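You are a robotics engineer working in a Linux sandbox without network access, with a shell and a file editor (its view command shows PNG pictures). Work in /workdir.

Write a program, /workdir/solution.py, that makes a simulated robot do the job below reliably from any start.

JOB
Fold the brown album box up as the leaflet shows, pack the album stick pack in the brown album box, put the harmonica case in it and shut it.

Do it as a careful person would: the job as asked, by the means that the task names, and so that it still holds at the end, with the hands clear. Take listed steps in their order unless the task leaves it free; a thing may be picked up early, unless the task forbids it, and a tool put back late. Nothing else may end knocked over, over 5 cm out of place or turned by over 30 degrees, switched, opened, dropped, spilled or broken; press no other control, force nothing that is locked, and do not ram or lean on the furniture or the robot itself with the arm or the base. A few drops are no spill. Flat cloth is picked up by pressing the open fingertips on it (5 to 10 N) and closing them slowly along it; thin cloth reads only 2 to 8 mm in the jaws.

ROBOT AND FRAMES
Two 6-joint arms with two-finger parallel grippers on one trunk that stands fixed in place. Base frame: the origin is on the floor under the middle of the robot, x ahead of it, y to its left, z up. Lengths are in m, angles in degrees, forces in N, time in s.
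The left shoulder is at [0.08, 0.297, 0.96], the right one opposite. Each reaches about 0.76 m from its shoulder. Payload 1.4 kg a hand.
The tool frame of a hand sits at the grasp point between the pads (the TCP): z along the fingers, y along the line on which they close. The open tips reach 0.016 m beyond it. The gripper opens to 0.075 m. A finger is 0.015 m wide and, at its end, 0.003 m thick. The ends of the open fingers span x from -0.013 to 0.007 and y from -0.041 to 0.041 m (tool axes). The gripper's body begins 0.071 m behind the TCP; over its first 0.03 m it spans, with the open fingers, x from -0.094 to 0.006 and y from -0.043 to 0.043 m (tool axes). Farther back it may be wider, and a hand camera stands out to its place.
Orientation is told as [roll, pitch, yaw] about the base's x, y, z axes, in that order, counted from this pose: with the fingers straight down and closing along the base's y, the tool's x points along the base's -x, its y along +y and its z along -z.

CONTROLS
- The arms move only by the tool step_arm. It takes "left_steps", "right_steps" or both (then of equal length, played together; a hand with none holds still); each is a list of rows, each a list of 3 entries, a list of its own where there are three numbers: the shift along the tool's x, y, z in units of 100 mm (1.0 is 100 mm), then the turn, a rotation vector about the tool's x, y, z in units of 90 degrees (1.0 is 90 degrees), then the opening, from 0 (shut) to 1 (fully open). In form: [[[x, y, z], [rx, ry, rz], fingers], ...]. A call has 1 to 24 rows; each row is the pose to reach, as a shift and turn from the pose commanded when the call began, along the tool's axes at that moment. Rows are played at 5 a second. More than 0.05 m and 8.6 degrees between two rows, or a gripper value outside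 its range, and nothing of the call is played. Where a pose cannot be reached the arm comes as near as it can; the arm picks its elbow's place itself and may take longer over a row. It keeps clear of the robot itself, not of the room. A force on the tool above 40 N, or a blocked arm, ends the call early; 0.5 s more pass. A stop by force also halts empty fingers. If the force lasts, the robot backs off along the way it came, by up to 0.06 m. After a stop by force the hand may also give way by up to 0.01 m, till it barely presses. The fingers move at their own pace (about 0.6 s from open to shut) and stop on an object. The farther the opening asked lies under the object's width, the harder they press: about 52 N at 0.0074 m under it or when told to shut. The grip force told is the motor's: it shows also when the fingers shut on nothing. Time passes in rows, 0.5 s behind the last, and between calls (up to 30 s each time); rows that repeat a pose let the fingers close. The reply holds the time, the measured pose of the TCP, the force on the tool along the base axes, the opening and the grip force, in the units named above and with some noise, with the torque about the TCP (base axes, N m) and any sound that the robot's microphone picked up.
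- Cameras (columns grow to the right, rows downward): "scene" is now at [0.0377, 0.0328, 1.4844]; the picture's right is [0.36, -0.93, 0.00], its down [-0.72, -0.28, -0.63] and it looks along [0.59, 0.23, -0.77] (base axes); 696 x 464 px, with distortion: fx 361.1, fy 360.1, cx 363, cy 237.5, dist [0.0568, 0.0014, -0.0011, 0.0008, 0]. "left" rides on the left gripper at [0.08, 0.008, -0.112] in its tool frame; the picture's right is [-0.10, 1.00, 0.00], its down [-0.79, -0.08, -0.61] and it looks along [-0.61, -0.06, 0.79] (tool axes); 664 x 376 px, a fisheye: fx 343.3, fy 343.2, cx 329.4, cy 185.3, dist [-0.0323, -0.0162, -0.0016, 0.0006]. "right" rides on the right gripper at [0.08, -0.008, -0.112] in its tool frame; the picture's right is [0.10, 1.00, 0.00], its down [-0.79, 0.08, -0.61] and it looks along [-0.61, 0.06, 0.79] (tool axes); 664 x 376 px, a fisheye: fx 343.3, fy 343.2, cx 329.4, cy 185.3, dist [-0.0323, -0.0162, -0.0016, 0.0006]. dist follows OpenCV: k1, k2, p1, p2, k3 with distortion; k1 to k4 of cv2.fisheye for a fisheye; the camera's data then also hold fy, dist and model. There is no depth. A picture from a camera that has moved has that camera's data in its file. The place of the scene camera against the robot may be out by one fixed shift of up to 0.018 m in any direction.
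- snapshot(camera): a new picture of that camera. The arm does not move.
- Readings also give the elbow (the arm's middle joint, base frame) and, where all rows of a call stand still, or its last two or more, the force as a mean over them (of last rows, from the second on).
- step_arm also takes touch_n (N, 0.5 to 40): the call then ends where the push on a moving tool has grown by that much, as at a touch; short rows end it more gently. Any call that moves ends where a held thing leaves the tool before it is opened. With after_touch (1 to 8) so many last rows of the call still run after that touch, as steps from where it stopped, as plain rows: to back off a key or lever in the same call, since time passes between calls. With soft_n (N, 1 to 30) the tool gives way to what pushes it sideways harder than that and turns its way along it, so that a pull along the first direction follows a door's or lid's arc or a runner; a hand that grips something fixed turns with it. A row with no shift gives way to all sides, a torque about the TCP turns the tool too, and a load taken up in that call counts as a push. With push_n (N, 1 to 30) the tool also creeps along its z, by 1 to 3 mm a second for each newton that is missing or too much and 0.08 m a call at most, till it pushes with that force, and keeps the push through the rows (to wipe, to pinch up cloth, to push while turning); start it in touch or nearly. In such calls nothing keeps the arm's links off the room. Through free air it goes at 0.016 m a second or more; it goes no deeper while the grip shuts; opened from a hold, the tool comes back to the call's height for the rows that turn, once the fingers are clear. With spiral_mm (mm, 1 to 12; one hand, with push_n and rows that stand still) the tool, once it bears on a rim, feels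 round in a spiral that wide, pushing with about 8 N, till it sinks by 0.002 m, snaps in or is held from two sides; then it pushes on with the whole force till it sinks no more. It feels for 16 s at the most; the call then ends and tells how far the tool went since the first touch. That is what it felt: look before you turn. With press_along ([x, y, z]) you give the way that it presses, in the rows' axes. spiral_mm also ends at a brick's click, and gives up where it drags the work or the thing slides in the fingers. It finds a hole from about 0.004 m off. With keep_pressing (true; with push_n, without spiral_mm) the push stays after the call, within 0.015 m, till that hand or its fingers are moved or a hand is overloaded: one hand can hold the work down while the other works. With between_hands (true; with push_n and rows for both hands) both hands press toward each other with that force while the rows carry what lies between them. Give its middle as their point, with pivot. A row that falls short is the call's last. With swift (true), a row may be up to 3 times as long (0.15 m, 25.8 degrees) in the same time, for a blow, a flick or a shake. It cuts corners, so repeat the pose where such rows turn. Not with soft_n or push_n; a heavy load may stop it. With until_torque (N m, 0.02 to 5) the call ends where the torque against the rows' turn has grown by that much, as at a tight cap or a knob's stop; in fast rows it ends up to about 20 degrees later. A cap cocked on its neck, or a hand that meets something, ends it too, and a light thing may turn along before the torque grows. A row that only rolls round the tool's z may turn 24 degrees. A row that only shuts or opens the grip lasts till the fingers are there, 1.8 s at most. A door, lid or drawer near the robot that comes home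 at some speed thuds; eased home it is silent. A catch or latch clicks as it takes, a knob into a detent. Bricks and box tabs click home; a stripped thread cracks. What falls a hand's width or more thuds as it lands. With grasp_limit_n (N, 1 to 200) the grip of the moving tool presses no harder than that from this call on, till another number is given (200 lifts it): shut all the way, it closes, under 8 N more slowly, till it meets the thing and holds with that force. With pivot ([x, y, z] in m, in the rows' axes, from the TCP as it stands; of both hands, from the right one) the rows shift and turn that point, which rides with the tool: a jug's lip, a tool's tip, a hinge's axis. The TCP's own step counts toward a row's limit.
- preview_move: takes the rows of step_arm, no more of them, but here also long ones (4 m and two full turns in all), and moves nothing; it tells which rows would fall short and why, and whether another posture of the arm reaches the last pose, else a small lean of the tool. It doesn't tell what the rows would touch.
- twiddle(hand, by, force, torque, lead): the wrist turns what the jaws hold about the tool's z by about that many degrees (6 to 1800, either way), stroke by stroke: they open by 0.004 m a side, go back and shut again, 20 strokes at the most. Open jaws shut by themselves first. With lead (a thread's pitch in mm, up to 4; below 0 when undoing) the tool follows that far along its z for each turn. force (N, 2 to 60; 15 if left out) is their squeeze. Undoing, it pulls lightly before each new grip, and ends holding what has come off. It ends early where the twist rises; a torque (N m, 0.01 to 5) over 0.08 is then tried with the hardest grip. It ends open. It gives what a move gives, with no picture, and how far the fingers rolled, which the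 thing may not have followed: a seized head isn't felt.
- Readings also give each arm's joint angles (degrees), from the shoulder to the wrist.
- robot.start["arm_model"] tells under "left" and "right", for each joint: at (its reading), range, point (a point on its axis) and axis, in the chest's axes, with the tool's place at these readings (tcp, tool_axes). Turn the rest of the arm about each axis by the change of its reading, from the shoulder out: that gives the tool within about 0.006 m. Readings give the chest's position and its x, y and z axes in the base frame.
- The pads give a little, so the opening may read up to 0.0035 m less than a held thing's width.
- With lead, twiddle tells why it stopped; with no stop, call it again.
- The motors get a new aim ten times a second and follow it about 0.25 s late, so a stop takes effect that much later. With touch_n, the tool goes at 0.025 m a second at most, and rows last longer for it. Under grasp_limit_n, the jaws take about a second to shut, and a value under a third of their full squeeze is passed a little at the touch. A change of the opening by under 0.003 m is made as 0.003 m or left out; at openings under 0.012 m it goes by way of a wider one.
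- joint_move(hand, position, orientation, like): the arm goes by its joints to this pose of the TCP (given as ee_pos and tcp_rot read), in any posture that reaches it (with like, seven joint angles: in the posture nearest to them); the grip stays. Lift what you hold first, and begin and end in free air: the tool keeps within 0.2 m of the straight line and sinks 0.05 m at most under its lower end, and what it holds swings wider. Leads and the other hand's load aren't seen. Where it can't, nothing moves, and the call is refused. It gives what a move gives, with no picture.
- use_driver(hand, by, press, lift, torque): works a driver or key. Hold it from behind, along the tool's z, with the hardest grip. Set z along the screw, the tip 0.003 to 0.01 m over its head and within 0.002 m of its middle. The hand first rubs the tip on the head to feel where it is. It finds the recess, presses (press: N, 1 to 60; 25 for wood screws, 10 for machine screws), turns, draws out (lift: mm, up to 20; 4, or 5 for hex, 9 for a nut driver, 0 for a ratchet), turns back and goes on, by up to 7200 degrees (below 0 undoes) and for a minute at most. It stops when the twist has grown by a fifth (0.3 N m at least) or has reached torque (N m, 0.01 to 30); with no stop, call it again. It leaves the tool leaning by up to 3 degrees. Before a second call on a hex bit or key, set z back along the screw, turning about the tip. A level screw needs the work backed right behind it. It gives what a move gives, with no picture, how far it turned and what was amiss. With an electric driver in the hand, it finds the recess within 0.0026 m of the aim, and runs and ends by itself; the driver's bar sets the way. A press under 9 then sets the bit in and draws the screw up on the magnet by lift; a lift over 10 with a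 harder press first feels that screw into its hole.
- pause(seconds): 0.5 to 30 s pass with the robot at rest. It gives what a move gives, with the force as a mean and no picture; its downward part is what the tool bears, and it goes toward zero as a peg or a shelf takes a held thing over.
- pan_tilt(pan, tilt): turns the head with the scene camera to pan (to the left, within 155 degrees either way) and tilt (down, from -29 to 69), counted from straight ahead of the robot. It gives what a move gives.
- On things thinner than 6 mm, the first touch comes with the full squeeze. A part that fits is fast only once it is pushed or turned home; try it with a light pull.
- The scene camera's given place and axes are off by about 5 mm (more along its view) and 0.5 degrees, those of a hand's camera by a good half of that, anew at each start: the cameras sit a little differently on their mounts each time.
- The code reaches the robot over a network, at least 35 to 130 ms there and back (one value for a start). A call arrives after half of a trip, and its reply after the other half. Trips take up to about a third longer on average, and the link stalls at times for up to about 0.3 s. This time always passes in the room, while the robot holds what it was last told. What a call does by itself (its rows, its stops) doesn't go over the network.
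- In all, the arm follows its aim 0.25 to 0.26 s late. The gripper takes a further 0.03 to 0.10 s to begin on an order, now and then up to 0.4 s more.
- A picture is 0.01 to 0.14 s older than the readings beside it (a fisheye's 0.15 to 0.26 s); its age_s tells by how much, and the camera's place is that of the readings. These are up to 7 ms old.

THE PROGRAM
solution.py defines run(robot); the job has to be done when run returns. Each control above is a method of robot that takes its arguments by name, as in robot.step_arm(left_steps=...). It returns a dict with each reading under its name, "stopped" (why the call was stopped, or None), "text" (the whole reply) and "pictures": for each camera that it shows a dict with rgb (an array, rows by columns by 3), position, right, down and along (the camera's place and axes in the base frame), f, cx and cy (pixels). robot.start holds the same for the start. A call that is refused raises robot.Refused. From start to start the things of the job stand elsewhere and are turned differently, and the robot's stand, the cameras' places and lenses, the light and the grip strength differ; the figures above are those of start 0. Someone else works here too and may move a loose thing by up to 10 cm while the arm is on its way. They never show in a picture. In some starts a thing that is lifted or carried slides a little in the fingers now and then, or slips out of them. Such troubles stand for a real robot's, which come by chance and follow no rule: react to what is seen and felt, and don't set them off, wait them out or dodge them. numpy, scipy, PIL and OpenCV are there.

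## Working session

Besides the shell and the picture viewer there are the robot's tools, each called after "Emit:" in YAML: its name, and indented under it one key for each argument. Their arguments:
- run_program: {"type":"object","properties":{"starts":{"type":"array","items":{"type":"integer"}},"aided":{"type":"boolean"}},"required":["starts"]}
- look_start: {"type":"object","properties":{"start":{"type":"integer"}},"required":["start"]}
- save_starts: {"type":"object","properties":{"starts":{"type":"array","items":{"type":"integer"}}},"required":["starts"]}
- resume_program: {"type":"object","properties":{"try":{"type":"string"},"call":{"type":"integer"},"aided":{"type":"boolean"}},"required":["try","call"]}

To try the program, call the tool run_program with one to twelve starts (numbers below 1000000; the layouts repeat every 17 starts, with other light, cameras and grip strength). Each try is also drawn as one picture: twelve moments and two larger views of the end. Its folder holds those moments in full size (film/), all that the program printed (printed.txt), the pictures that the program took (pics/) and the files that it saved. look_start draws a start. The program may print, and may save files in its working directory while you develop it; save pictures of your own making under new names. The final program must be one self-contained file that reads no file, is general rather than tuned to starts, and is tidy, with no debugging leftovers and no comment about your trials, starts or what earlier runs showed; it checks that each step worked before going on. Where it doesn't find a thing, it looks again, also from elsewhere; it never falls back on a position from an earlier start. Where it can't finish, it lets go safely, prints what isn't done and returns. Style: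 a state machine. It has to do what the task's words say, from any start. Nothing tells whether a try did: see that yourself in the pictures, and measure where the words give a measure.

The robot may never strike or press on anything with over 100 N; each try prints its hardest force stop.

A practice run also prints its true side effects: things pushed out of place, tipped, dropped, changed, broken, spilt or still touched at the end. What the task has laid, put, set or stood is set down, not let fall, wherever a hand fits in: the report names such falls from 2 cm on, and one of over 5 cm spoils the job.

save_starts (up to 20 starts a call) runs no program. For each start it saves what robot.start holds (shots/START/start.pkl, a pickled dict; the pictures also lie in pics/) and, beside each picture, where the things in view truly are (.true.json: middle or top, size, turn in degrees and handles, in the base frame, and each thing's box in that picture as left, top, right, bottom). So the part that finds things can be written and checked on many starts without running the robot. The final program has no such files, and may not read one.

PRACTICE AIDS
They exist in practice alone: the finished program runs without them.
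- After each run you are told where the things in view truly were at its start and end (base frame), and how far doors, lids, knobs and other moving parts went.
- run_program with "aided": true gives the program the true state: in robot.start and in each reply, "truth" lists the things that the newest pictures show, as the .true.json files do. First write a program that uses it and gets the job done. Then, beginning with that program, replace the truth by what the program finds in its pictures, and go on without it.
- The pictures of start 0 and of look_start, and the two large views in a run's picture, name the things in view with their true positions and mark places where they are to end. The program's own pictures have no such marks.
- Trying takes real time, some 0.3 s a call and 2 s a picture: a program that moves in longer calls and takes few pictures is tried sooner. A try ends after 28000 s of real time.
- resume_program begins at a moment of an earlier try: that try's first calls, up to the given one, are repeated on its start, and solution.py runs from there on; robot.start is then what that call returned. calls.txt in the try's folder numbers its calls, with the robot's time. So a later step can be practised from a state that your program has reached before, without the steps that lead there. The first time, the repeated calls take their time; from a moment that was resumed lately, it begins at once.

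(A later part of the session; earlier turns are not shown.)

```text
truly, at the start (base frame, m): brown album box middle [0.414, 0.234, 0.741], turned 37.0 degrees; album stick pack middle [0.547, 0.004, 0.749], turned 61.0 degrees; brown album box inside top [0.413, 0.235, 0.743], turned 37.0 degrees; harmonica case middle [0.652, 0.072, 0.751], turned -22.0 degrees; brown album box left back ear middle [0.254, 0.244, 0.741], turned to 0.0 degrees (shut 90.0, open 0.0); brown album box back wall middle [0.35, 0.318, 0.741], turned to -0.0 degrees (shut 90.0, open 0.0); brown album box left side middle [0.318, 0.16, 0.741], turned to 0.0 degrees (shut 90.0, open 0.0); brown album box left lid wing middle [0.199, 0.334, 0.741], turned to 0.0 degrees (shut 90.0, open 0.0); brown album box lid middle [0.289, 0.399, 0.741], turned to 0.0 degrees (shut 90.0, open 0.0); brown album box left front ear middle [0.383, 0.075, 0.741], turned to -0.0 degrees (shut 90.0, open 0.0); brown album box front wall middle [0.479, 0.149, 0.741], turned to -0.0 degrees (shut 90.0, open 0.0); brown album box right back ear middle [0.446, 0.391, 0.741], turned to 0.0 degrees (shut 90.0, open 0.0); brown album box right side middle [0.511, 0.307, 0.741], turned to 0.0 degrees (shut 90.0, open 0.0); brown album box wall top middle [0.496, 0.127, 0.741], turned to -0.0 degrees (shut 90.0, open 0.0); brown album box right lid wing middle [0.375, 0.468, 0.741], turned to 0.0 degrees (shut 90.0, open 0.0); brown album box inner wall middle [0.512, 0.105, 0.741], turned to 0.0 degrees (shut 90.0, open 0.0)
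truly, at the end (base frame, m): brown album box middle [0.503, 0.025, 0.741], turned 32.0 degrees; album stick pack middle [0.471, 0.005, 0.752], turned 121.0 degrees; brown album box inside top [0.502, 0.027, 0.743], turned 32.0 degrees; harmonica case middle [0.531, 0.053, 0.754], turned -58.0 degrees; album box leaflet middle [0.571, 0.467, 0.873], turned -46.0 degrees; teal band t-shirt middle [0.112, 0.846, 0.776], its own corners (two of the hem, then the upper outer ends) [[0.053, 0.899, 0.745], [0.109, 0.853, 0.745], [0.077, 0.741, 0.745], [0.127, 0.939, 0.745]], the middle of its top edge [0.155, 0.77, 0.749], 21% lying open; shirt basket middle [0.103, 0.841, 0.785], turned -135.0 degrees
truly, parts that move: brown album box left back ear turns from 90 (shut) to 0 (open) degrees: 0 at the start, -8.7 to 161.2 on the way, 89.5 at the end; brown album box back wall turns from 90 (shut) to 0 (open) degrees: -0 at the start, -1.5 to 90.6 on the way, 87.6 at the end; brown album box left side turns from 90 (shut) to 0 (open) degrees: 0 at the start, 0 to 140.2 on the way, 89.7 at the end; brown album box left lid wing turns from 90 (shut) to 0 (open) degrees: 0 at the start, 0 to 156.7 on the way, 91.8 at the end; brown album box lid turns from 90 (shut) to 0 (open) degrees: 0 at the start, -4 to 94.9 on the way, 94.9 at the end; brown album box left front ear turns from 90 (shut) to 0 (open) degrees: -0 at the start, -8.5 to 146.5 on the way, 89.6 at the end; brown album box front wall turns from 90 (shut) to 0 (open) degrees: -0 at the start, -0 to 91.4 on the way, 89.5 at the end; brown album box right back ear turns from 90 (shut) to 0 (open) degrees: 0 at the start, -8 to 151.4 on the way, 89.5 at the end
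The box is folded, packed and shut.

start 133: the program ran to its end; ended at 1081 s after 554 calls; force stops 2, the hardest at 40 N; side effects: none; picture: runs/104_start133/film.png
truly, at the start (base frame, m): brown album box middle [0.432, 0.086, 0.741], turned 43.0 degrees; album stick pack middle [0.564, -0.139, 0.749], turned -105.0 degrees; brown album box inside top [0.43, 0.087, 0.743], turned 43.0 degrees; harmonica case middle [0.692, -0.058, 0.751], turned 138.0 degrees; brown album box left front ear middle [0.417, -0.075, 0.741], turned to -0.0 degrees (shut 90.0, open 0.0); brown album box left side middle [0.343, 0.003, 0.741], turned to 0.0 degrees (shut 90.0, open 0.0); brown album box right lid wing middle [0.368, 0.315, 0.741], turned to 0.0 degrees (shut 90.0, open 0.0); brown album box wall top middle [0.524, -0.011, 0.741], turned to -0.0 degrees (shut 90.0, open 0.0); brown album box inner wall middle [0.542, -0.031, 0.741], turned to 0.0 degrees (shut 90.0, open 0.0); brown album box front wall middle [0.505, 0.009, 0.741], turned to -0.0 degrees (shut 90.0, open 0.0); brown album box lid flap middle [0.223, 0.307, 0.741], turned to 0.0 degrees (shut 90.0, open 0.0); teal band t-shirt middle [0.147, 0.74, 0.776], its own corners (two of the hem, then the upper outer ends) [[0.088, 0.793, 0.745], [0.145, 0.747, 0.745], [0.113, 0.635, 0.745], [0.163, 0.833, 0.745]], the middle of its top edge [0.191, 0.664, 0.749], 21% lying open; shirt basket middle [0.139, 0.735, 0.785], turned -135.0 degrees; brown album box left back ear middle [0.271, 0.08, 0.741], turned to 0.0 degrees (shut 90.0, open 0.0); album box leaflet middle [0.601, 0.353, 0.873], turned -45.0 degrees; brown album box lid middle [0.289, 0.237, 0.741], turned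 to 0.0 degrees (shut 90.0, open 0.0)
truly, at the end (base frame, m): brown album box middle [0.504, -0.024, 0.741], turned 24.0 degrees; album stick pack middle [0.466, -0.035, 0.752], turned -66.0 degrees; brown album box inside top [0.503, -0.023, 0.743], turned 24.0 degrees; harmonica case middle [0.533, 0.005, 0.754], turned 114.0 degrees; teal band t-shirt middle [0.147, 0.74, 0.776], its own corners (two of the hem, then the upper outer ends) [[0.088, 0.793, 0.745], [0.145, 0.747, 0.745], [0.113, 0.635, 0.745], [0.163, 0.833, 0.745]], the middle of its top edge [0.191, 0.664, 0.749], 21% lying open; shirt basket middle [0.139, 0.735, 0.785], turned -135.0 degrees
truly, parts that move: brown album box left front ear turns from 90 (shut) to 0 (open) degrees: -0 at the start, -8.8 to 148.3 on the way, 89.6 at the end; brown album box left side turns from 90 (shut) to 0 (open) degrees: 0 at the start, 0 to 138.8 on the way, 89.7 at the end; brown album box right lid wing turns from 90 (shut) to 0 (open) degrees: 0 at the start, 0 to 147.5 on the way, 87.9 at the end; brown album box wall top turns from 90 (shut) to 0 (open) degrees: -0 at the start, -0.1 to 93.2 on the way, 86.9 at the end; brown album box inner wall turns from 90 (shut) to 0 (open) degrees: 0 at the start, 0 to 108.9 on the way, 92.2 at the end; brown album box front wall turns from 90 (shut) to 0 (open) degrees: -0 at the start, -0 to 91 on the way, 89.4 at the end; brown album box lid flap turns from 90 (shut) to 0 (open) degrees: 0 at the start, 0 to 108.2 on the way, 84.8 at the end; brown album box left back ear turns from 90 (shut) to 0 (open) degrees: 0 at the start, -8.7 to 151.4 on the way, 89.4 at the end
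The box is folded, packed and shut.

start 134: the program ran to its end; ended at 1020 s after 500 calls; force stops 0; side effects: none; picture: runs/104_start134/film.png
truly, at the start (base frame, m): brown album box middle [0.42, 0.071, 0.741], turned 44.0 degrees; album stick pack middle [0.562, -0.223, 0.749], turned 72.0 degrees; brown album box inside top [0.419, 0.072, 0.743], turned 44.0 degrees; harmonica case middle [0.596, -0.094, 0.751], turned 129.0 degrees; brown album box back wall middle [0.346, 0.147, 0.741], turned to -0.0 degrees (shut 90.0, open 0.0); brown album box lid middle [0.275, 0.219, 0.741], turned to 0.0 degrees (shut 90.0, open 0.0); brown album box left back ear middle [0.26, 0.062, 0.741], turned to 0.0 degrees (shut 90.0, open 0.0); brown album box left lid wing middle [0.194, 0.144, 0.741], turned to 0.0 degrees (shut 90.0, open 0.0); brown album box left side middle [0.334, -0.014, 0.741], turned to 0.0 degrees (shut 90.0, open 0.0); brown album box right back ear middle [0.433, 0.231, 0.741], turned to 0.0 degrees (shut 90.0, open 0.0); brown album box right lid wing middle [0.352, 0.299, 0.741], turned to 0.0 degrees (shut 90.0, open 0.0); brown album box lid flap middle [0.208, 0.288, 0.741], turned to 0.0 degrees (shut 90.0, open 0.0); brown album box right side middle [0.507, 0.156, 0.741], turned to 0.0 degrees (shut 90.0, open 0.0); brown album box front wall middle [0.495, -0.005, 0.741], turned to -0.0 degrees (shut 90.0, open 0.0); album box leaflet middle [0.565, 0.318, 0.873], turned -45.0 degrees; brown album box left front ear middle [0.409, -0.09, 0.741], turned to -0.0 degrees (shut 90.0, open 0.0)
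truly, at the end (base frame, m): brown album box middle [0.463, -0.074, 0.741], turned 26.0 degrees; album stick pack middle [0.429, -0.084, 0.752], turned 117.0 degrees; brown album box inside top [0.462, -0.072, 0.743], turned 26.0 degrees; harmonica case middle [0.488, -0.046, 0.754], turned -64.0 degrees; shirt basket middle [0.103, 0.7, 0.785], turned -135.0 degrees
truly, parts that move: brown album box back wall turns from 90 (shut) to 0 (open) degrees: -0 at the start, -0.8 to 90.5 on the way, 87.6 at the end; brown album box lid turns from 90 (shut) to 0 (open) degrees: 0 at the start, -3.1 to 94.9 on the way, 94.9 at the end; brown album box left back ear turns from 90 (shut) to 0 (open) degrees: 0 at the start, -12.7 to 158.1 on the way, 89.4 at the end; brown album box left lid wing turns from 90 (shut) to 0 (open) degrees: 0 at the start, 0 to 160.5 on the way, 93.8 at the end; brown album box left side turns from 90 (shut) to 0 (open) degrees: 0 at the start, 0 to 142.1 on the way, 89.7 at the end; brown album box right back ear turns from 90 (shut) to 0 (open) degrees: 0 at the start, -15.1 to 157.7 on the way, 89.4 at the end; brown album box right lid wing turns from 90 (shut) to 0 (open) degrees: 0 at the start, 0 to 160.7 on the way, 94.2 at the end; brown album box lid flap turns from 90 (shut) to 0 (open) degrees: 0 at the start, 0 to 108.8 on the way, 84.8 at the end
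The box is folded, packed and shut.

start 135: the program ran to its end; ended at 980 s after 493 calls; force stops 0; side effects: none; picture: runs/104_start135/film.png
truly, at the start (base frame, m): brown album box middle [0.441, 0.158, 0.741], turned 19.0 degrees; album stick pack middle [0.451, -0.157, 0.749], turned 108.0 degrees; brown album box inside top [0.44, 0.16, 0.743], turned 19.0 degrees; harmonica case middle [0.55, -0.161, 0.751], turned -55.0 degrees; brown album box lid flap middle [0.343, 0.446, 0.741], turned to 0.0 degrees (shut 90.0, open 0.0); brown album box left lid wing middle [0.268, 0.322, 0.741], turned to 0.0 degrees (shut 90.0, open 0.0); brown album box lid middle [0.374, 0.355, 0.741], turned to -0.0 degrees (shut 90.0, open 0.0); brown album box right lid wing middle [0.478, 0.393, 0.741], turned to 0.0 degrees (shut 90.0, open 0.0); brown album box left back ear middle [0.292, 0.22, 0.741], turned to 0.0 degrees (shut 90.0, open 0.0); brown album box back wall middle [0.407, 0.259, 0.741], turned to -0.0 degrees (shut 90.0, open 0.0); brown album box right back ear middle [0.521, 0.297, 0.741], turned to 0.0 degrees (shut 90.0, open 0.0)
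truly, at the end (base frame, m): brown album box middle [0.461, -0.061, 0.741], turned 22.0 degrees; album stick pack middle [0.423, -0.06, 0.752], turned 112.0 degrees; brown album box inside top [0.461, -0.06, 0.743], turned 22.0 degrees; harmonica case middle [0.486, -0.036, 0.754], turned -68.0 degrees
truly, parts that move: brown album box lid flap turns from 90 (shut) to 0 (open) degrees: 0 at the start, 0 to 108.2 on the way, 83.5 at the end; brown album box left lid wing turns from 90 (shut) to 0 (open) degrees: 0 at the start, 0 to 160.6 on the way, 94.5 at the end; brown album box lid turns from 90 (shut) to 0 (open) degrees: -0 at the start, -2.7 to 94.6 on the way, 94.6 at the end; brown album box right lid wing turns from 90 (shut) to 0 (open) degrees: 0 at the start, 0 to 163.7 on the way, 96 at the end; brown album box left back ear turns from 90 (shut) to 0 (open) degrees: 0 at the start, -10.8 to 158.5 on the way, 89.4 at the end; brown album box back wall turns from 90 (shut) to 0 (open) degrees: -0 at the start, -1.2 to 90.5 on the way, 87.6 at the end; brown album box right back ear turns from 90 (shut) to 0 (open) degrees: 0 at the start, -9.6 to 150 on the way, 89.4 at the end; brown album box left side turns from 90 (shut) to 0 (open) degrees: 0 at the start, 0 to 139.8 on the way, 89.6 at the end
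The box is folded, packed and shut.

start 136: the program ran to its end; ended at 1013 s after 496 calls; force stops 1, the hardest at 40 N; side effects: merch box flap is still touched; picture: runs/104_start136/film.png
truly, at the start (base frame, m): brown album box middle [0.436, 0.229, 0.741], turned 41.0 degrees; album stick pack middle [0.543, -0.026, 0.749], turned 178.0 degrees; brown album box inside top [0.435, 0.231, 0.743], turned 41.0 degrees; harmonica case middle [0.638, 0.041, 0.751], turned -84.0 degrees; brown album box back wall middle [0.366, 0.31, 0.741], turned to -0.0 degrees (shut 90.0, open 0.0); brown album box left back ear middle [0.275, 0.23, 0.741], turned to 0.0 degrees (shut 90.0, open 0.0); brown album box left side middle [0.344, 0.15, 0.741], turned to 0.0 degrees (shut 90.0, open 0.0); brown album box lid middle [0.3, 0.386, 0.741], turned to 0.0 degrees (shut 90.0, open 0.0); brown album box left lid wing middle [0.214, 0.316, 0.741], turned to 0.0 degrees (shut 90.0, open 0.0); brown album box right back ear middle [0.458, 0.388, 0.741], turned to 0.0 degrees (shut 90.0, open 0.0); brown album box right lid wing middle [0.382, 0.461, 0.741], turned to 0.0 degrees (shut 90.0, open 0.0); brown album box right side middle [0.527, 0.309, 0.741], turned to 0.0 degrees (shut 90.0, open 0.0); brown album box lid flap middle [0.237, 0.459, 0.741], turned to 0.0 degrees (shut 90.0, open 0.0); brown album box front wall middle [0.505, 0.149, 0.741], turned to -0.0 degrees (shut 90.0, open 0.0); brown album box left front ear middle [0.415, 0.069, 0.741], turned to -0.0 degrees (shut 90.0, open 0.0); brown album box wall top middle [0.524, 0.128, 0.741], turned to -0.0 degrees (shut 90.0, open 0.0)
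truly, at the end (base frame, m): brown album box middle [0.417, 0.427, 0.809], turned 53.0 degrees; album stick pack middle [0.406, 0.361, 0.786], turned 152.0 degrees; brown album box inside top [0.416, 0.427, 0.811], turned 53.0 degrees; harmonica case middle [0.447, 0.429, 0.814], turned -27.0 degrees; brown album box lid flap middle [0.254, 0.482, 1.034], turned to 72.7 degrees (shut 90.0, open 0.0); brown album box lid middle [0.287, 0.48, 0.956], turned to 4.4 degrees (shut 90.0, open 0.0); brown album box left lid wing middle [0.244, 0.399, 0.947], turned to 95.3 degrees (shut 90.0, open 0.0); brown album box right lid wing middle [0.35, 0.54, 0.989], turned to 92.8 degrees (shut 90.0, open 0.0); brown album box back wall middle [0.343, 0.463, 0.874], turned to 19.0 degrees (shut 90.0, open 0.0); brown album box left back ear middle [0.326, 0.392, 0.857], turned to 84.8 degrees (shut 90.0, open 0.0); brown album box right back ear middle [0.409, 0.499, 0.888], turned to 90.6 degrees (shut 90.0, open 0.0); brown album box left side middle [0.369, 0.339, 0.806], turned to 89.2 degrees (shut 90.0, open 0.0); brown album box right side middle [0.482, 0.49, 0.851], turned to 89.0 degrees (shut 90.0, open 0.0); brown album box inner wall middle [0.481, 0.385, 0.788], turned to 94.4 degrees (shut 90.0, open 0.0); brown album box wall top middle [0.492, 0.372, 0.805], turned to 84.7 degrees (shut 90.0, open 0.0); brown album box front wall middle [0.486, 0.383, 0.783], turned to 89.4 degrees (shut 90.0, open 0.0)
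truly, parts that move: brown album box back wall turns from 90 (shut) to 0 (open) degrees: -0 at the start, -1.3 to 22.2 on the way, 19 at the end; brown album box left back ear turns from 90 (shut) to 0 (open) degrees: 0 at the start, -9 to 150.5 on the way, 84.8 at the end; brown album box left side turns from 90 (shut) to 0 (open) degrees: 0 at the start, 0 to 138.9 on the way, 89.2 at the end; brown album box lid turns from 90 (shut) to 0 (open) degrees: 0 at the start, -3.9 to 13.6 on the way, 4.4 at the end; brown album box left lid wing turns from 90 (shut) to 0 (open) degrees: 0 at the start, 0 to 161.7 on the way, 95.3 at the end; brown album box right back ear turns from 90 (shut) to 0 (open) degrees: 0 at the start, -6.5 to 157.6 on the way, 90.6 at the end; brown album box right lid wing turns from 90 (shut) to 0 (open) degrees: 0 at the start, 0 to 157.6 on the way, 92.8 at the end; brown album box right side turns from 90 (shut) to 0 (open) degrees: 0 at the start, 0 to 138.9 on the way, 89 at the end
Stopped, as the box is not found as it should be. Not done: make sure that the lid stays shut.

start 137: the program ran to its end; ended at 1482 s after 747 calls; force stops 2, the hardest at 40 N; side effects: none; picture: runs/104_start137/film.png
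truly, at the start (base frame, m): brown album box middle [0.481, 0.075, 0.741], turned 52.0 degrees; album stick pack middle [0.709, -0.166, 0.749], turned -33.0 degrees; brown album box inside top [0.48, 0.076, 0.743], turned 52.0 degrees; harmonica case middle [0.709, -0.038, 0.751], turned 41.0 degrees; brown album box left lid wing middle [0.247, 0.117, 0.741], turned to 0.0 degrees (shut 90.0, open 0.0); brown album box left back ear middle [0.323, 0.045, 0.741], turned to 0.0 degrees (shut 90.0, open 0.0); brown album box lid middle [0.318, 0.202, 0.741], turned to 0.0 degrees (shut 90.0, open 0.0); brown album box back wall middle [0.397, 0.14, 0.741], turned to -0.0 degrees (shut 90.0, open 0.0); brown album box lid flap middle [0.242, 0.262, 0.741], turned to 0.0 degrees (shut 90.0, open 0.0); brown album box left side middle [0.406, -0.021, 0.741], turned to 0.0 degrees (shut 90.0, open 0.0); brown album box right lid wing middle [0.384, 0.292, 0.741], turned to 0.0 degrees (shut 90.0, open 0.0); brown album box right back ear middle [0.472, 0.235, 0.741], turned to 0.0 degrees (shut 90.0, open 0.0); brown album box right side middle [0.556, 0.17, 0.741], turned to 0.0 degrees (shut 90.0, open 0.0); brown album box left front ear middle [0.491, -0.087, 0.741], turned to -0.0 degrees (shut 90.0, open 0.0); brown album box front wall middle [0.565, 0.009, 0.741], turned to -0.0 degrees (shut 90.0, open 0.0); brown album box wall top middle [0.587, -0.008, 0.741], turned to -0.0 degrees (shut 90.0, open 0.0)
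truly, at the end (base frame, m): brown album box middle [0.457, 0.098, 0.741], turned 23.0 degrees; album stick pack middle [0.425, 0.069, 0.752], turned -55.0 degrees; brown album box inside top [0.456, 0.099, 0.743], turned 23.0 degrees; harmonica case middle [0.501, 0.099, 0.754], turned 97.0 degrees; teal band t-shirt middle [0.217, 0.744, 0.776], its own corners (two of the hem, then the upper outer ends) [[0.159, 0.797, 0.745], [0.215, 0.751, 0.745], [0.181, 0.64, 0.745], [0.234, 0.837, 0.745]], the middle of its top edge [0.26, 0.667, 0.749], 20% lying open; shirt basket middle [0.208, 0.739, 0.785], turned -136.0 degrees; brown album box lid middle [0.422, 0.181, 0.84], turned to 78.9 degrees (shut 90.0, open 0.0)
truly, parts that move: brown album box left lid wing turns from 90 (shut) to 0 (open) degrees: 0 at the start, 0 to 159.9 on the way, 94.4 at the end; brown album box left back ear turns from 90 (shut) to 0 (open) degrees: 0 at the start, -5.9 to 172 on the way, 103.3 at the end; brown album box lid turns from 90 (shut) to 0 (open) degrees: 0 at the start, -3.6 to 127.3 on the way, 78.9 at the end; brown album box back wall turns from 90 (shut) to 0 (open) degrees: -0 at the start, -1 to 79 on the way, 34.9 at the end; brown album box lid flap turns from 90 (shut) to 0 (open) degrees: 0 at the start, 0 to 109.3 on the way, 54.8 at the end; brown album box left side turns from 90 (shut) to 0 (open) degrees: 0 at the start, 0 to 137.4 on the way, 88.9 at the end; brown album box right lid wing turns from 90 (shut) to 0 (open) degrees: 0 at the start, 0 to 161.3 on the way, 95.4 at the end; brown album box right back ear turns from 90 (shut) to 0 (open) degrees: 0 at the start, -12.2 to 157.4 on the way, 93.1 at the end
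Stopped, as it did not come right in several tries. Not done: bring the lid over; tuck the flap in and press the lid shut; make sure that the lid stays shut.

start 142: the program ran to its end; ended at 1708 s after 914 calls; force stops 0; side effects: none; picture: runs/104_start142/film.png
truly, at the start (base frame, m): brown album box middle [0.461, 0.149, 0.741], turned -7.0 degrees; album stick pack middle [0.399, -0.164, 0.749], turned -86.0 degrees; brown album box inside top [0.461, 0.151, 0.743], turned -7.0 degrees; harmonica case middle [0.554, -0.102, 0.751], turned -162.0 degrees; brown album box left lid wing middle [0.376, 0.371, 0.741], turned to 0.0 degrees (shut 90.0, open 0.0); brown album box lid flap middle [0.497, 0.451, 0.741], turned to 0.0 degrees (shut 90.0, open 0.0); brown album box lid middle [0.486, 0.355, 0.741], turned to 0.0 degrees (shut 90.0, open 0.0); brown album box left back ear middle [0.353, 0.269, 0.741], turned to 0.0 degrees (shut 90.0, open 0.0); brown album box back wall middle [0.474, 0.255, 0.741], turned to -0.0 degrees (shut 90.0, open 0.0); brown album box right lid wing middle [0.596, 0.345, 0.741], turned to 0.0 degrees (shut 90.0, open 0.0); brown album box left side middle [0.341, 0.164, 0.741], turned to 0.0 degrees (shut 90.0, open 0.0)
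truly, at the end (base frame, m): brown album box middle [0.448, 0.037, 0.741], turned 7.0 degrees; album stick pack middle [0.406, 0.046, 0.752], turned -82.0 degrees; brown album box inside top [0.448, 0.038, 0.743], turned 7.0 degrees; harmonica case middle [0.481, 0.051, 0.754], turned -83.0 degrees
truly, parts that move: brown album box left lid wing turns from 90 (shut) to 0 (open) degrees: 0 at the start, 0 to 165.5 on the way, 98.5 at the end; brown album box lid flap turns from 90 (shut) to 0 (open) degrees: 0 at the start, 0 to 108.5 on the way, 83.4 at the end; brown album box lid turns from 90 (shut) to 0 (open) degrees: 0 at the start, -2.7 to 94.9 on the way, 94.9 at the end; brown album box left back ear turns from 90 (shut) to 0 (open) degrees: 0 at the start, -4.4 to 159.1 on the way, 89.4 at the end; brown album box back wall turns from 90 (shut) to 0 (open) degrees: -0 at the start, -1 to 90.6 on the way, 87.6 at the end; brown album box right lid wing turns from 90 (shut) to 0 (open) degrees: 0 at the start, 0 to 171.7 on the way, 101.1 at the end; brown album box left side turns from 90 (shut) to 0 (open) degrees: 0 at the start, 0 to 137 on the way, 89.7 at the end; brown album box left front ear turns from 90 (shut) to 0 (open) degrees: -0 at the start, -4.4 to 149 on the way, 89.6 at the end
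The box is folded, packed and shut.

start 143: the program ran to its end; ended at 1039 s after 531 calls; force stops 1, the hardest at 40 N; side effects: none; picture: runs/104_start143/film.png
truly, at the start (base frame, m): brown album box middle [0.431, 0.163, 0.741], turned 17.0 degrees; album stick pack middle [0.396, -0.155, 0.749], turned 145.0 degrees; brown album box inside top [0.43, 0.165, 0.743], turned 17.0 degrees; harmonica case middle [0.489, -0.123, 0.751], turned 87.0 degrees; brown album box left back ear middle [0.284, 0.229, 0.741], turned to 0.0 degrees (shut 90.0, open 0.0); brown album box left side middle [0.315, 0.128, 0.741], turned to 0.0 degrees (shut 90.0, open 0.0); brown album box back wall middle [0.4, 0.265, 0.741], turned to -0.0 degrees (shut 90.0, open 0.0); brown album box left lid wing middle [0.264, 0.332, 0.741], turned to 0.0 degrees (shut 90.0, open 0.0); brown album box left front ear middle [0.346, 0.025, 0.741], turned to -0.0 degrees (shut 90.0, open 0.0); brown album box lid middle [0.371, 0.362, 0.741], turned to -0.0 degrees (shut 90.0, open 0.0); brown album box front wall middle [0.462, 0.062, 0.741], turned to -0.0 degrees (shut 90.0, open 0.0); brown album box wall top middle [0.47, 0.035, 0.741], turned to -0.0 degrees (shut 90.0, open 0.0); brown album box inner wall middle [0.478, 0.009, 0.741], turned to -0.0 degrees (shut 90.0, open 0.0); brown album box right back ear middle [0.516, 0.3, 0.741], turned to 0.0 degrees (shut 90.0, open 0.0); brown album box right side middle [0.547, 0.199, 0.741], turned to 0.0 degrees (shut 90.0, open 0.0); brown album box lid flap middle [0.342, 0.454, 0.741], turned to 0.0 degrees (shut 90.0, open 0.0)
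truly, at the end (base frame, m): brown album box middle [0.431, 0.031, 0.741], turned 19.0 degrees; album stick pack middle [0.392, 0.034, 0.752], turned 108.0 degrees; brown album box inside top [0.43, 0.032, 0.743], turned 19.0 degrees; harmonica case middle [0.462, 0.059, 0.754], turned 110.0 degrees
truly, parts that move: brown album box left back ear turns from 90 (shut) to 0 (open) degrees: 0 at the start, -6.5 to 158.2 on the way, 89.5 at the end; brown album box left side turns from 90 (shut) to 0 (open) degrees: 0 at the start, 0 to 138.8 on the way, 89.7 at the end; brown album box back wall turns from 90 (shut) to 0 (open) degrees: -0 at the start, -1 to 90.6 on the way, 87.6 at the end; brown album box left lid wing turns from 90 (shut) to 0 (open) degrees: 0 at the start, 0 to 152.1 on the way, 89.1 at the end; brown album box left front ear turns from 90 (shut) to 0 (open) degrees: -0 at the start, -6.4 to 148.2 on the way, 89.6 at the end; brown album box lid turns from 90 (shut) to 0 (open) degrees: -0 at the start, -3 to 94.9 on the way, 94.9 at the end; brown album box front wall turns from 90 (shut) to 0 (open) degrees: -0 at the start, -0 to 91.2 on the way, 89.4 at the end; brown album box wall top turns from 90 (shut) to 0 (open) degrees: -0 at the start, -0 to 93.4 on the way, 83.4 at the end
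The box is folded, packed and shut.

start 144: the program ran to its end; ended at 1182 s after 587 calls; force stops 1, the hardest at 40 N; side effects: none; picture: runs/104_start144/film.png
truly, at the start (base frame, m): brown album box middle [0.33, 0.163, 0.741], turned 22.0 degrees; album stick pack middle [0.495, -0.068, 0.749], turned -80.0 degrees; brown album box inside top [0.329, 0.164, 0.743], turned 22.0 degrees; harmonica case middle [0.593, 0.068, 0.751], turned -25.0 degrees; brown album box back wall middle [0.29, 0.262, 0.741], turned to -0.0 degrees (shut 90.0, open 0.0); brown album box left side middle [0.217, 0.118, 0.741], turned to 0.0 degrees (shut 90.0, open 0.0); brown album box left back ear middle [0.178, 0.217, 0.741], turned to 0.0 degrees (shut 90.0, open 0.0); brown album box front wall middle [0.369, 0.064, 0.741], turned to -0.0 degrees (shut 90.0, open 0.0); brown album box right side middle [0.442, 0.207, 0.741], turned to 0.0 degrees (shut 90.0, open 0.0); brown album box left front ear middle [0.256, 0.018, 0.741], turned to -0.0 degrees (shut 90.0, open 0.0); brown album box right back ear middle [0.403, 0.306, 0.741], turned to 0.0 degrees (shut 90.0, open 0.0); brown album box wall top middle [0.379, 0.038, 0.741], turned to -0.0 degrees (shut 90.0, open 0.0); brown album box lid middle [0.253, 0.356, 0.741], turned to 0.0 degrees (shut 90.0, open 0.0); brown album box left lid wing middle [0.149, 0.318, 0.741], turned to 0.0 degrees (shut 90.0, open 0.0); brown album box inner wall middle [0.389, 0.012, 0.741], turned to 0.0 degrees (shut 90.0, open 0.0); brown album box right front ear middle [0.482, 0.107, 0.741], turned to -0.0 degrees (shut 90.0, open 0.0)
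truly, at the end (base frame, m): brown album box middle [0.475, -0.018, 0.741], turned 28.0 degrees; album stick pack middle [0.444, -0.036, 0.752], turned -63.0 degrees; brown album box inside top [0.474, -0.017, 0.743], turned 28.0 degrees; harmonica case middle [0.502, 0.008, 0.754], turned -62.0 degrees; album box leaflet middle [0.533, 0.427, 0.873], turned -46.0 degrees; teal band t-shirt middle [0.077, 0.811, 0.776], its own corners (two of the hem, then the upper outer ends) [[0.017, 0.863, 0.745], [0.074, 0.818, 0.745], [0.042, 0.706, 0.745], [0.092, 0.904, 0.745]], the middle of its top edge [0.12, 0.735, 0.749], 21% lying open; shirt basket middle [0.068, 0.806, 0.785], turned -135.0 degrees
truly, parts that move: brown album box back wall turns from 90 (shut) to 0 (open) degrees: -0 at the start, -3.3 to 90.5 on the way, 87.6 at the end; brown album box left side turns from 90 (shut) to 0 (open) degrees: 0 at the start, 0 to 138.6 on the way, 90 at the end; brown album box left back ear turns from 90 (shut) to 0 (open) degrees: 0 at the start, -8.5 to 158.5 on the way, 89.4 at the end; brown album box front wall turns from 90 (shut) to 0 (open) degrees: -0 at the start, -0 to 91.3 on the way, 89.5 at the end; brown album box right side turns from 90 (shut) to 0 (open) degrees: 0 at the start, 0 to 140.2 on the way, 89.7 at the end; brown album box left front ear turns from 90 (shut) to 0 (open) degrees: -0 at the start, -8.5 to 147.5 on the way, 89.6 at the end; brown album box right back ear turns from 90 (shut) to 0 (open) degrees: 0 at the start, -8.7 to 157.7 on the way, 89.4 at the end; brown album box wall top turns from 90 (shut) to 0 (open) degrees: -0 at the start, -0.1 to 84.8 on the way, 83 at the end
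The box is folded, packed and shut.
```

View /workdir/runs/104_start136/film.png

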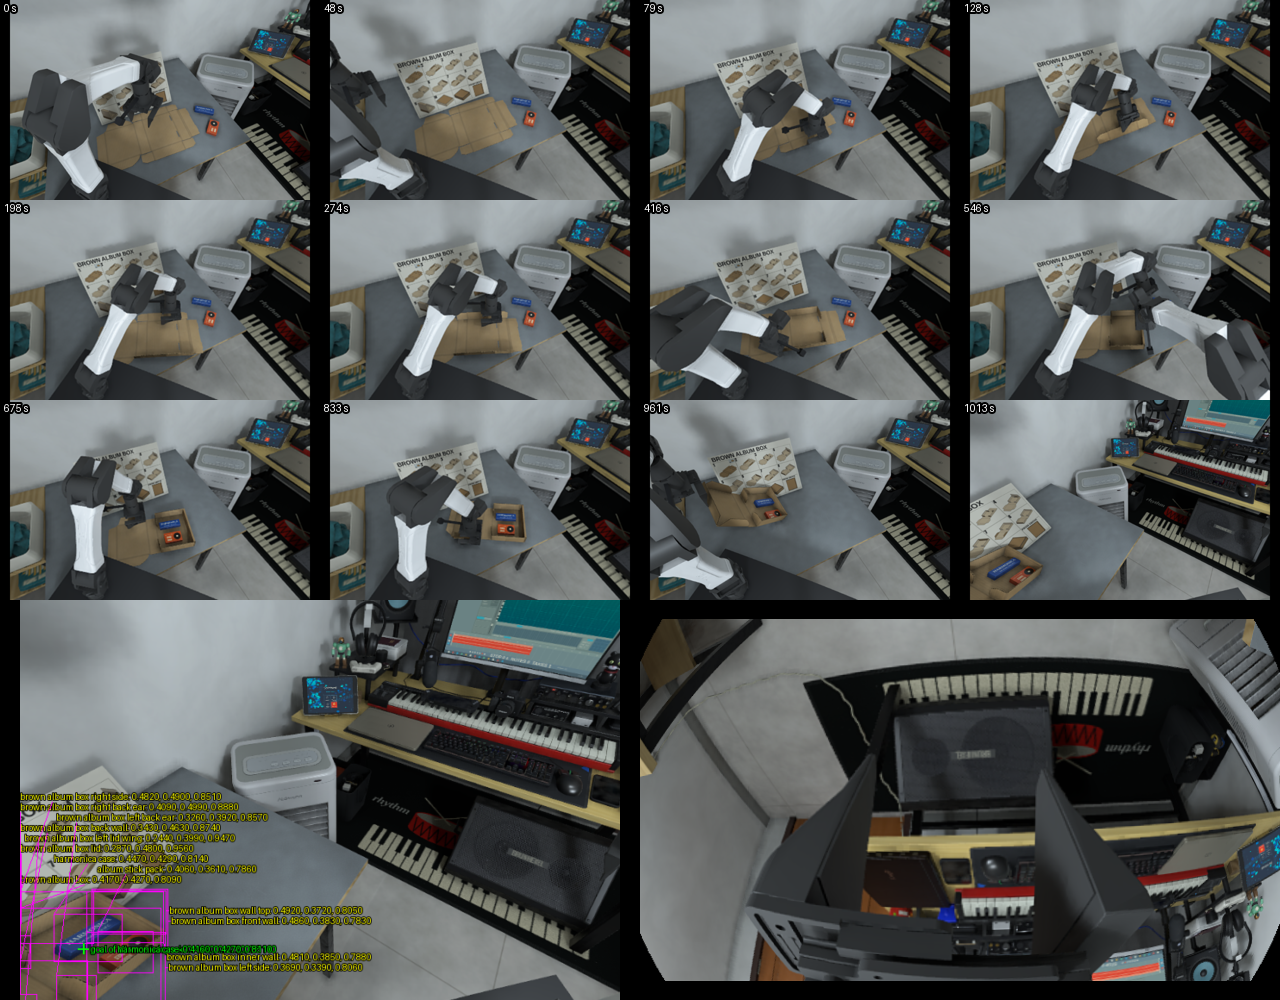

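View /workdir/runs/104_start131/film.png

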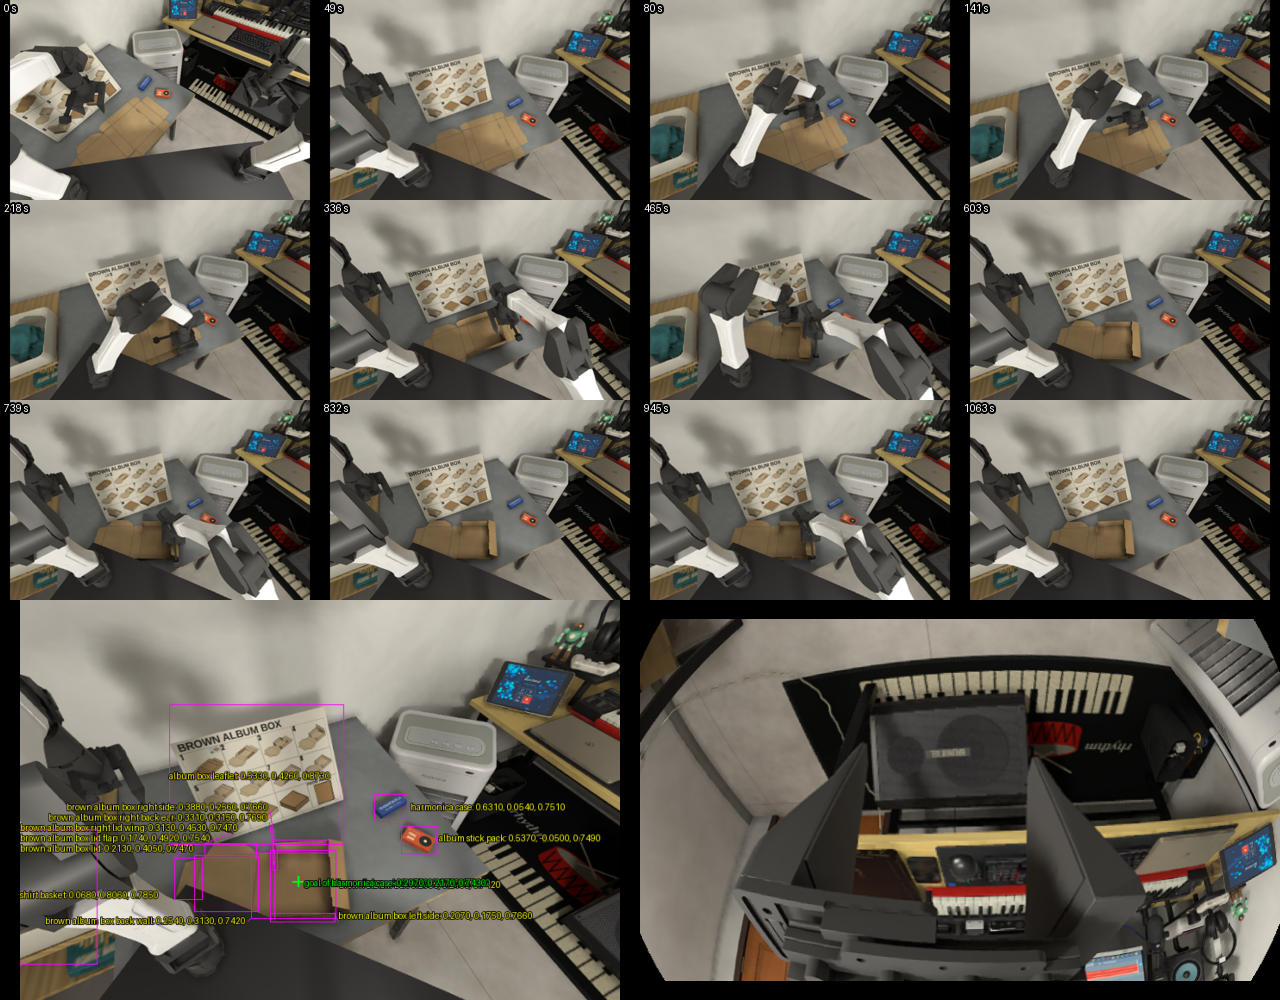

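View /workdir/runs/104_start137/film.png

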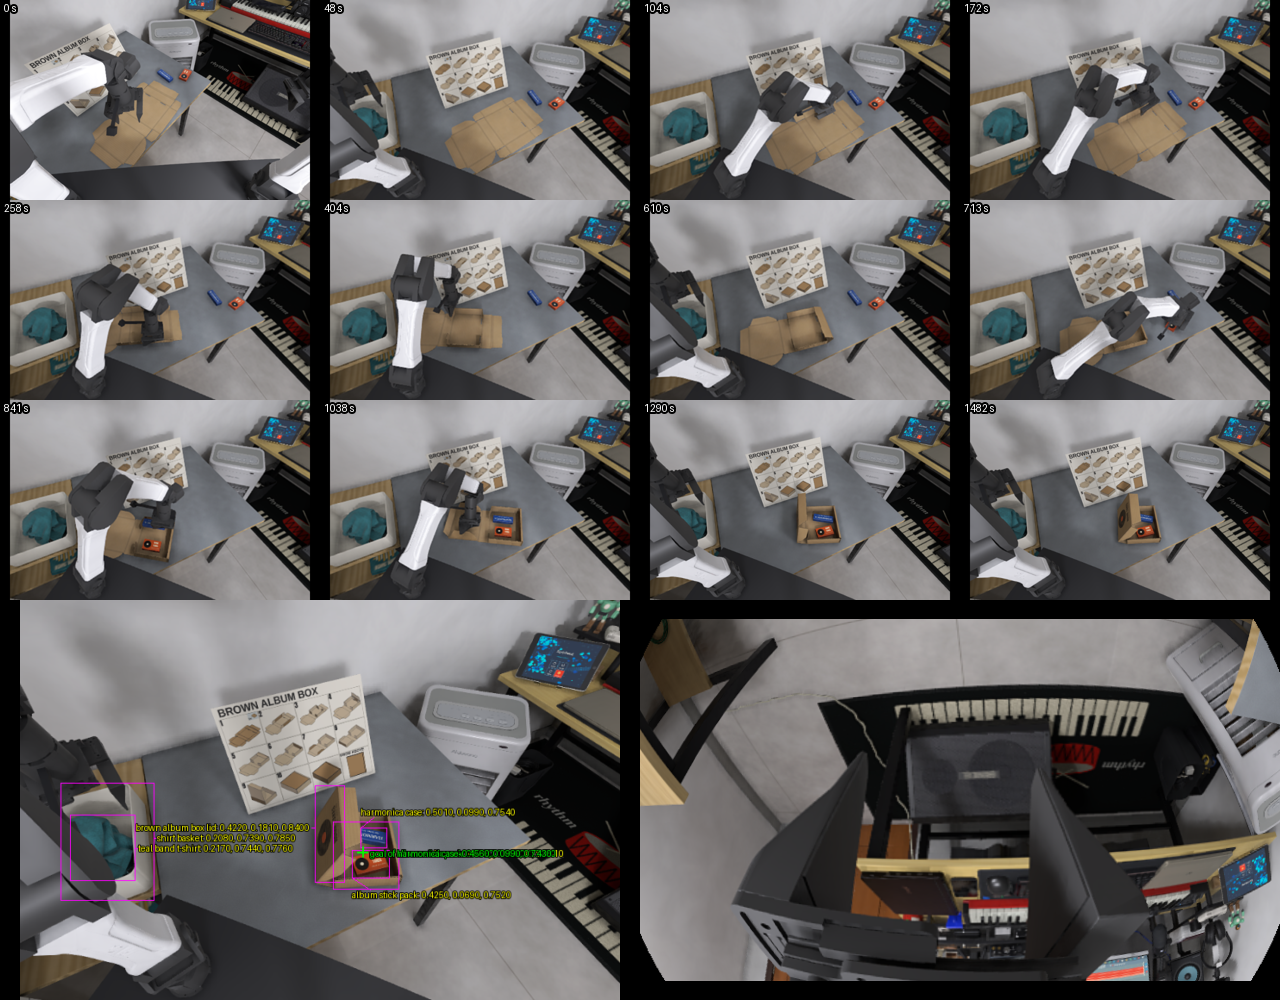

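```bash
cd /workdir/runs; for s in 131 136 137; do echo "== $s"; ls 104_start$s/pics | grep png | tr '\n' ' ' | sed 's/.png//g' | tail -c 900; echo; done; tail -45 104_start136/calls.txt | tr '\n' ';'
```

```text
== 131
000_left 000_right 000_scene 006_scene 009_right 011_right 014_right 016_right 020_left 023_left 026_left 028_left 031_scene 033_left 047_left 061_left 077_left 090_left 103_left 104_scene 106_left 114_left 116_left 129_left 143_left 160_left 172_left 183_left 186_right 197_right 198_scene 201_left 209_left 211_left 221_left 223_left 234_left 237_right 240_left 285_scene 287_right 290_left 324_scene 326_right 329_left 358_scene 360_right 363_left 397_scene 399_right 402_left 436_scene 438_right 441_left 473_scene 475_right 478_left 512_scene 514_right 517_left 551_scene 
== 136
000_left 000_right 000_scene 006_scene 009_right 011_right 014_right 016_right 020_left 023_left 026_left 028_left 031_scene 033_left 047_left 062_left 075_left 088_left 101_left 102_scene 104_left 112_left 114_left 128_left 141_left 152_left 164_left 165_scene 167_left 174_left 176_left 188_left 192_right 202_right 211_right 215_left 225_left 226_scene 228_left 235_left 237_left 248_left 250_left 260_left 263_right 266_left 305_right 308_left 310_left 323_left 325_left 327_left 335_left 337_left 339_left 351_left 353_left 355_left 363_left 365_left 376_left 388_left 402_left 405_left 412_left 414_left 425_left 437_left 448_left 450_left 462_left 473_left 475_left 487_left 489_left 496_left 499_left 511_left 514_right 516_left 541_scene 544_scene 547_scene 550_scene 
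== 137
ight 014_right 016_right 020_left 023_left 025_left 028_left 031_scene 034_left 048_left 061_left 075_left 088_left 100_left 113_left 114_scene 122_left 124_left 137_left 151_left 162_left 174_left 185_left 187_left 198_left 200_left 210_left 213_left 223_left 225_left 235_left 236_scene 238_left 245_left 249_right 252_left 309_scene 311_right 314_left 343_scene 345_right 348_left 382_right 384_right 392_right 395_left 397_left 410_left 412_left 415_right 423_right 424_scene 427_left 434_left 438_right 440_right 453_right 455_right 457_right 461_left 463_left 476_left 478_left 480_left 490_left 502_left 512_left 514_left 521_left 523_left 535_left 546_left 557_left 559_left 571_left 581_left 583_left 595_left 597_left 604_left 606_left 617_left 620_left 627_left 630_right 632_left 670_scene 672_left 679_left 682_right 712_scene 714_right 743_scene 745_right 774_scene 776_right 805_scene 
452 883.1 s step_arm;453 885.4 s step_arm;454 887.0 s step_arm;455 893.5 s pause;456 897.4 s step_arm;457 898.4 s step_arm;458 898.5 s snapshot;459 902.0 s step_arm;460 906.0 s step_arm;461 906.1 s snapshot;462 908.9 s step_arm;463 909.0 s snapshot;464 911.1 s step_arm;465 912.7 s step_arm;466 914.0 s step_arm;467 915.5 s step_arm;468 917.4 s step_arm;469 918.6 s step_arm;470 919.6 s step_arm;471 921.0 s step_arm;472 923.0 s step_arm;473 926.4 s step_arm;474 928.0 s step_arm;475 930.4 s step_arm;476 932.4 s step_arm;477 934.2 s step_arm;478 935.7 s step_arm;479 937.9 s step_arm;480 939.3 s step_arm;481 941.5 s step_arm;482 944.1 s step_arm;483 948.5 s step_arm;484 959.1 s pause;485 960.2 s pan_tilt;486 961.3 s pause;487 961.4 s snapshot;488 977.5 s pan_tilt;489 978.6 s pause;490 978.6 s snapshot;491 994.5 s pan_tilt;492 995.6 s pause;493 995.7 s snapshot;494 1011.9 s pan_tilt;495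 1012.9 s pause;496 1013.0 s snapshot;
```

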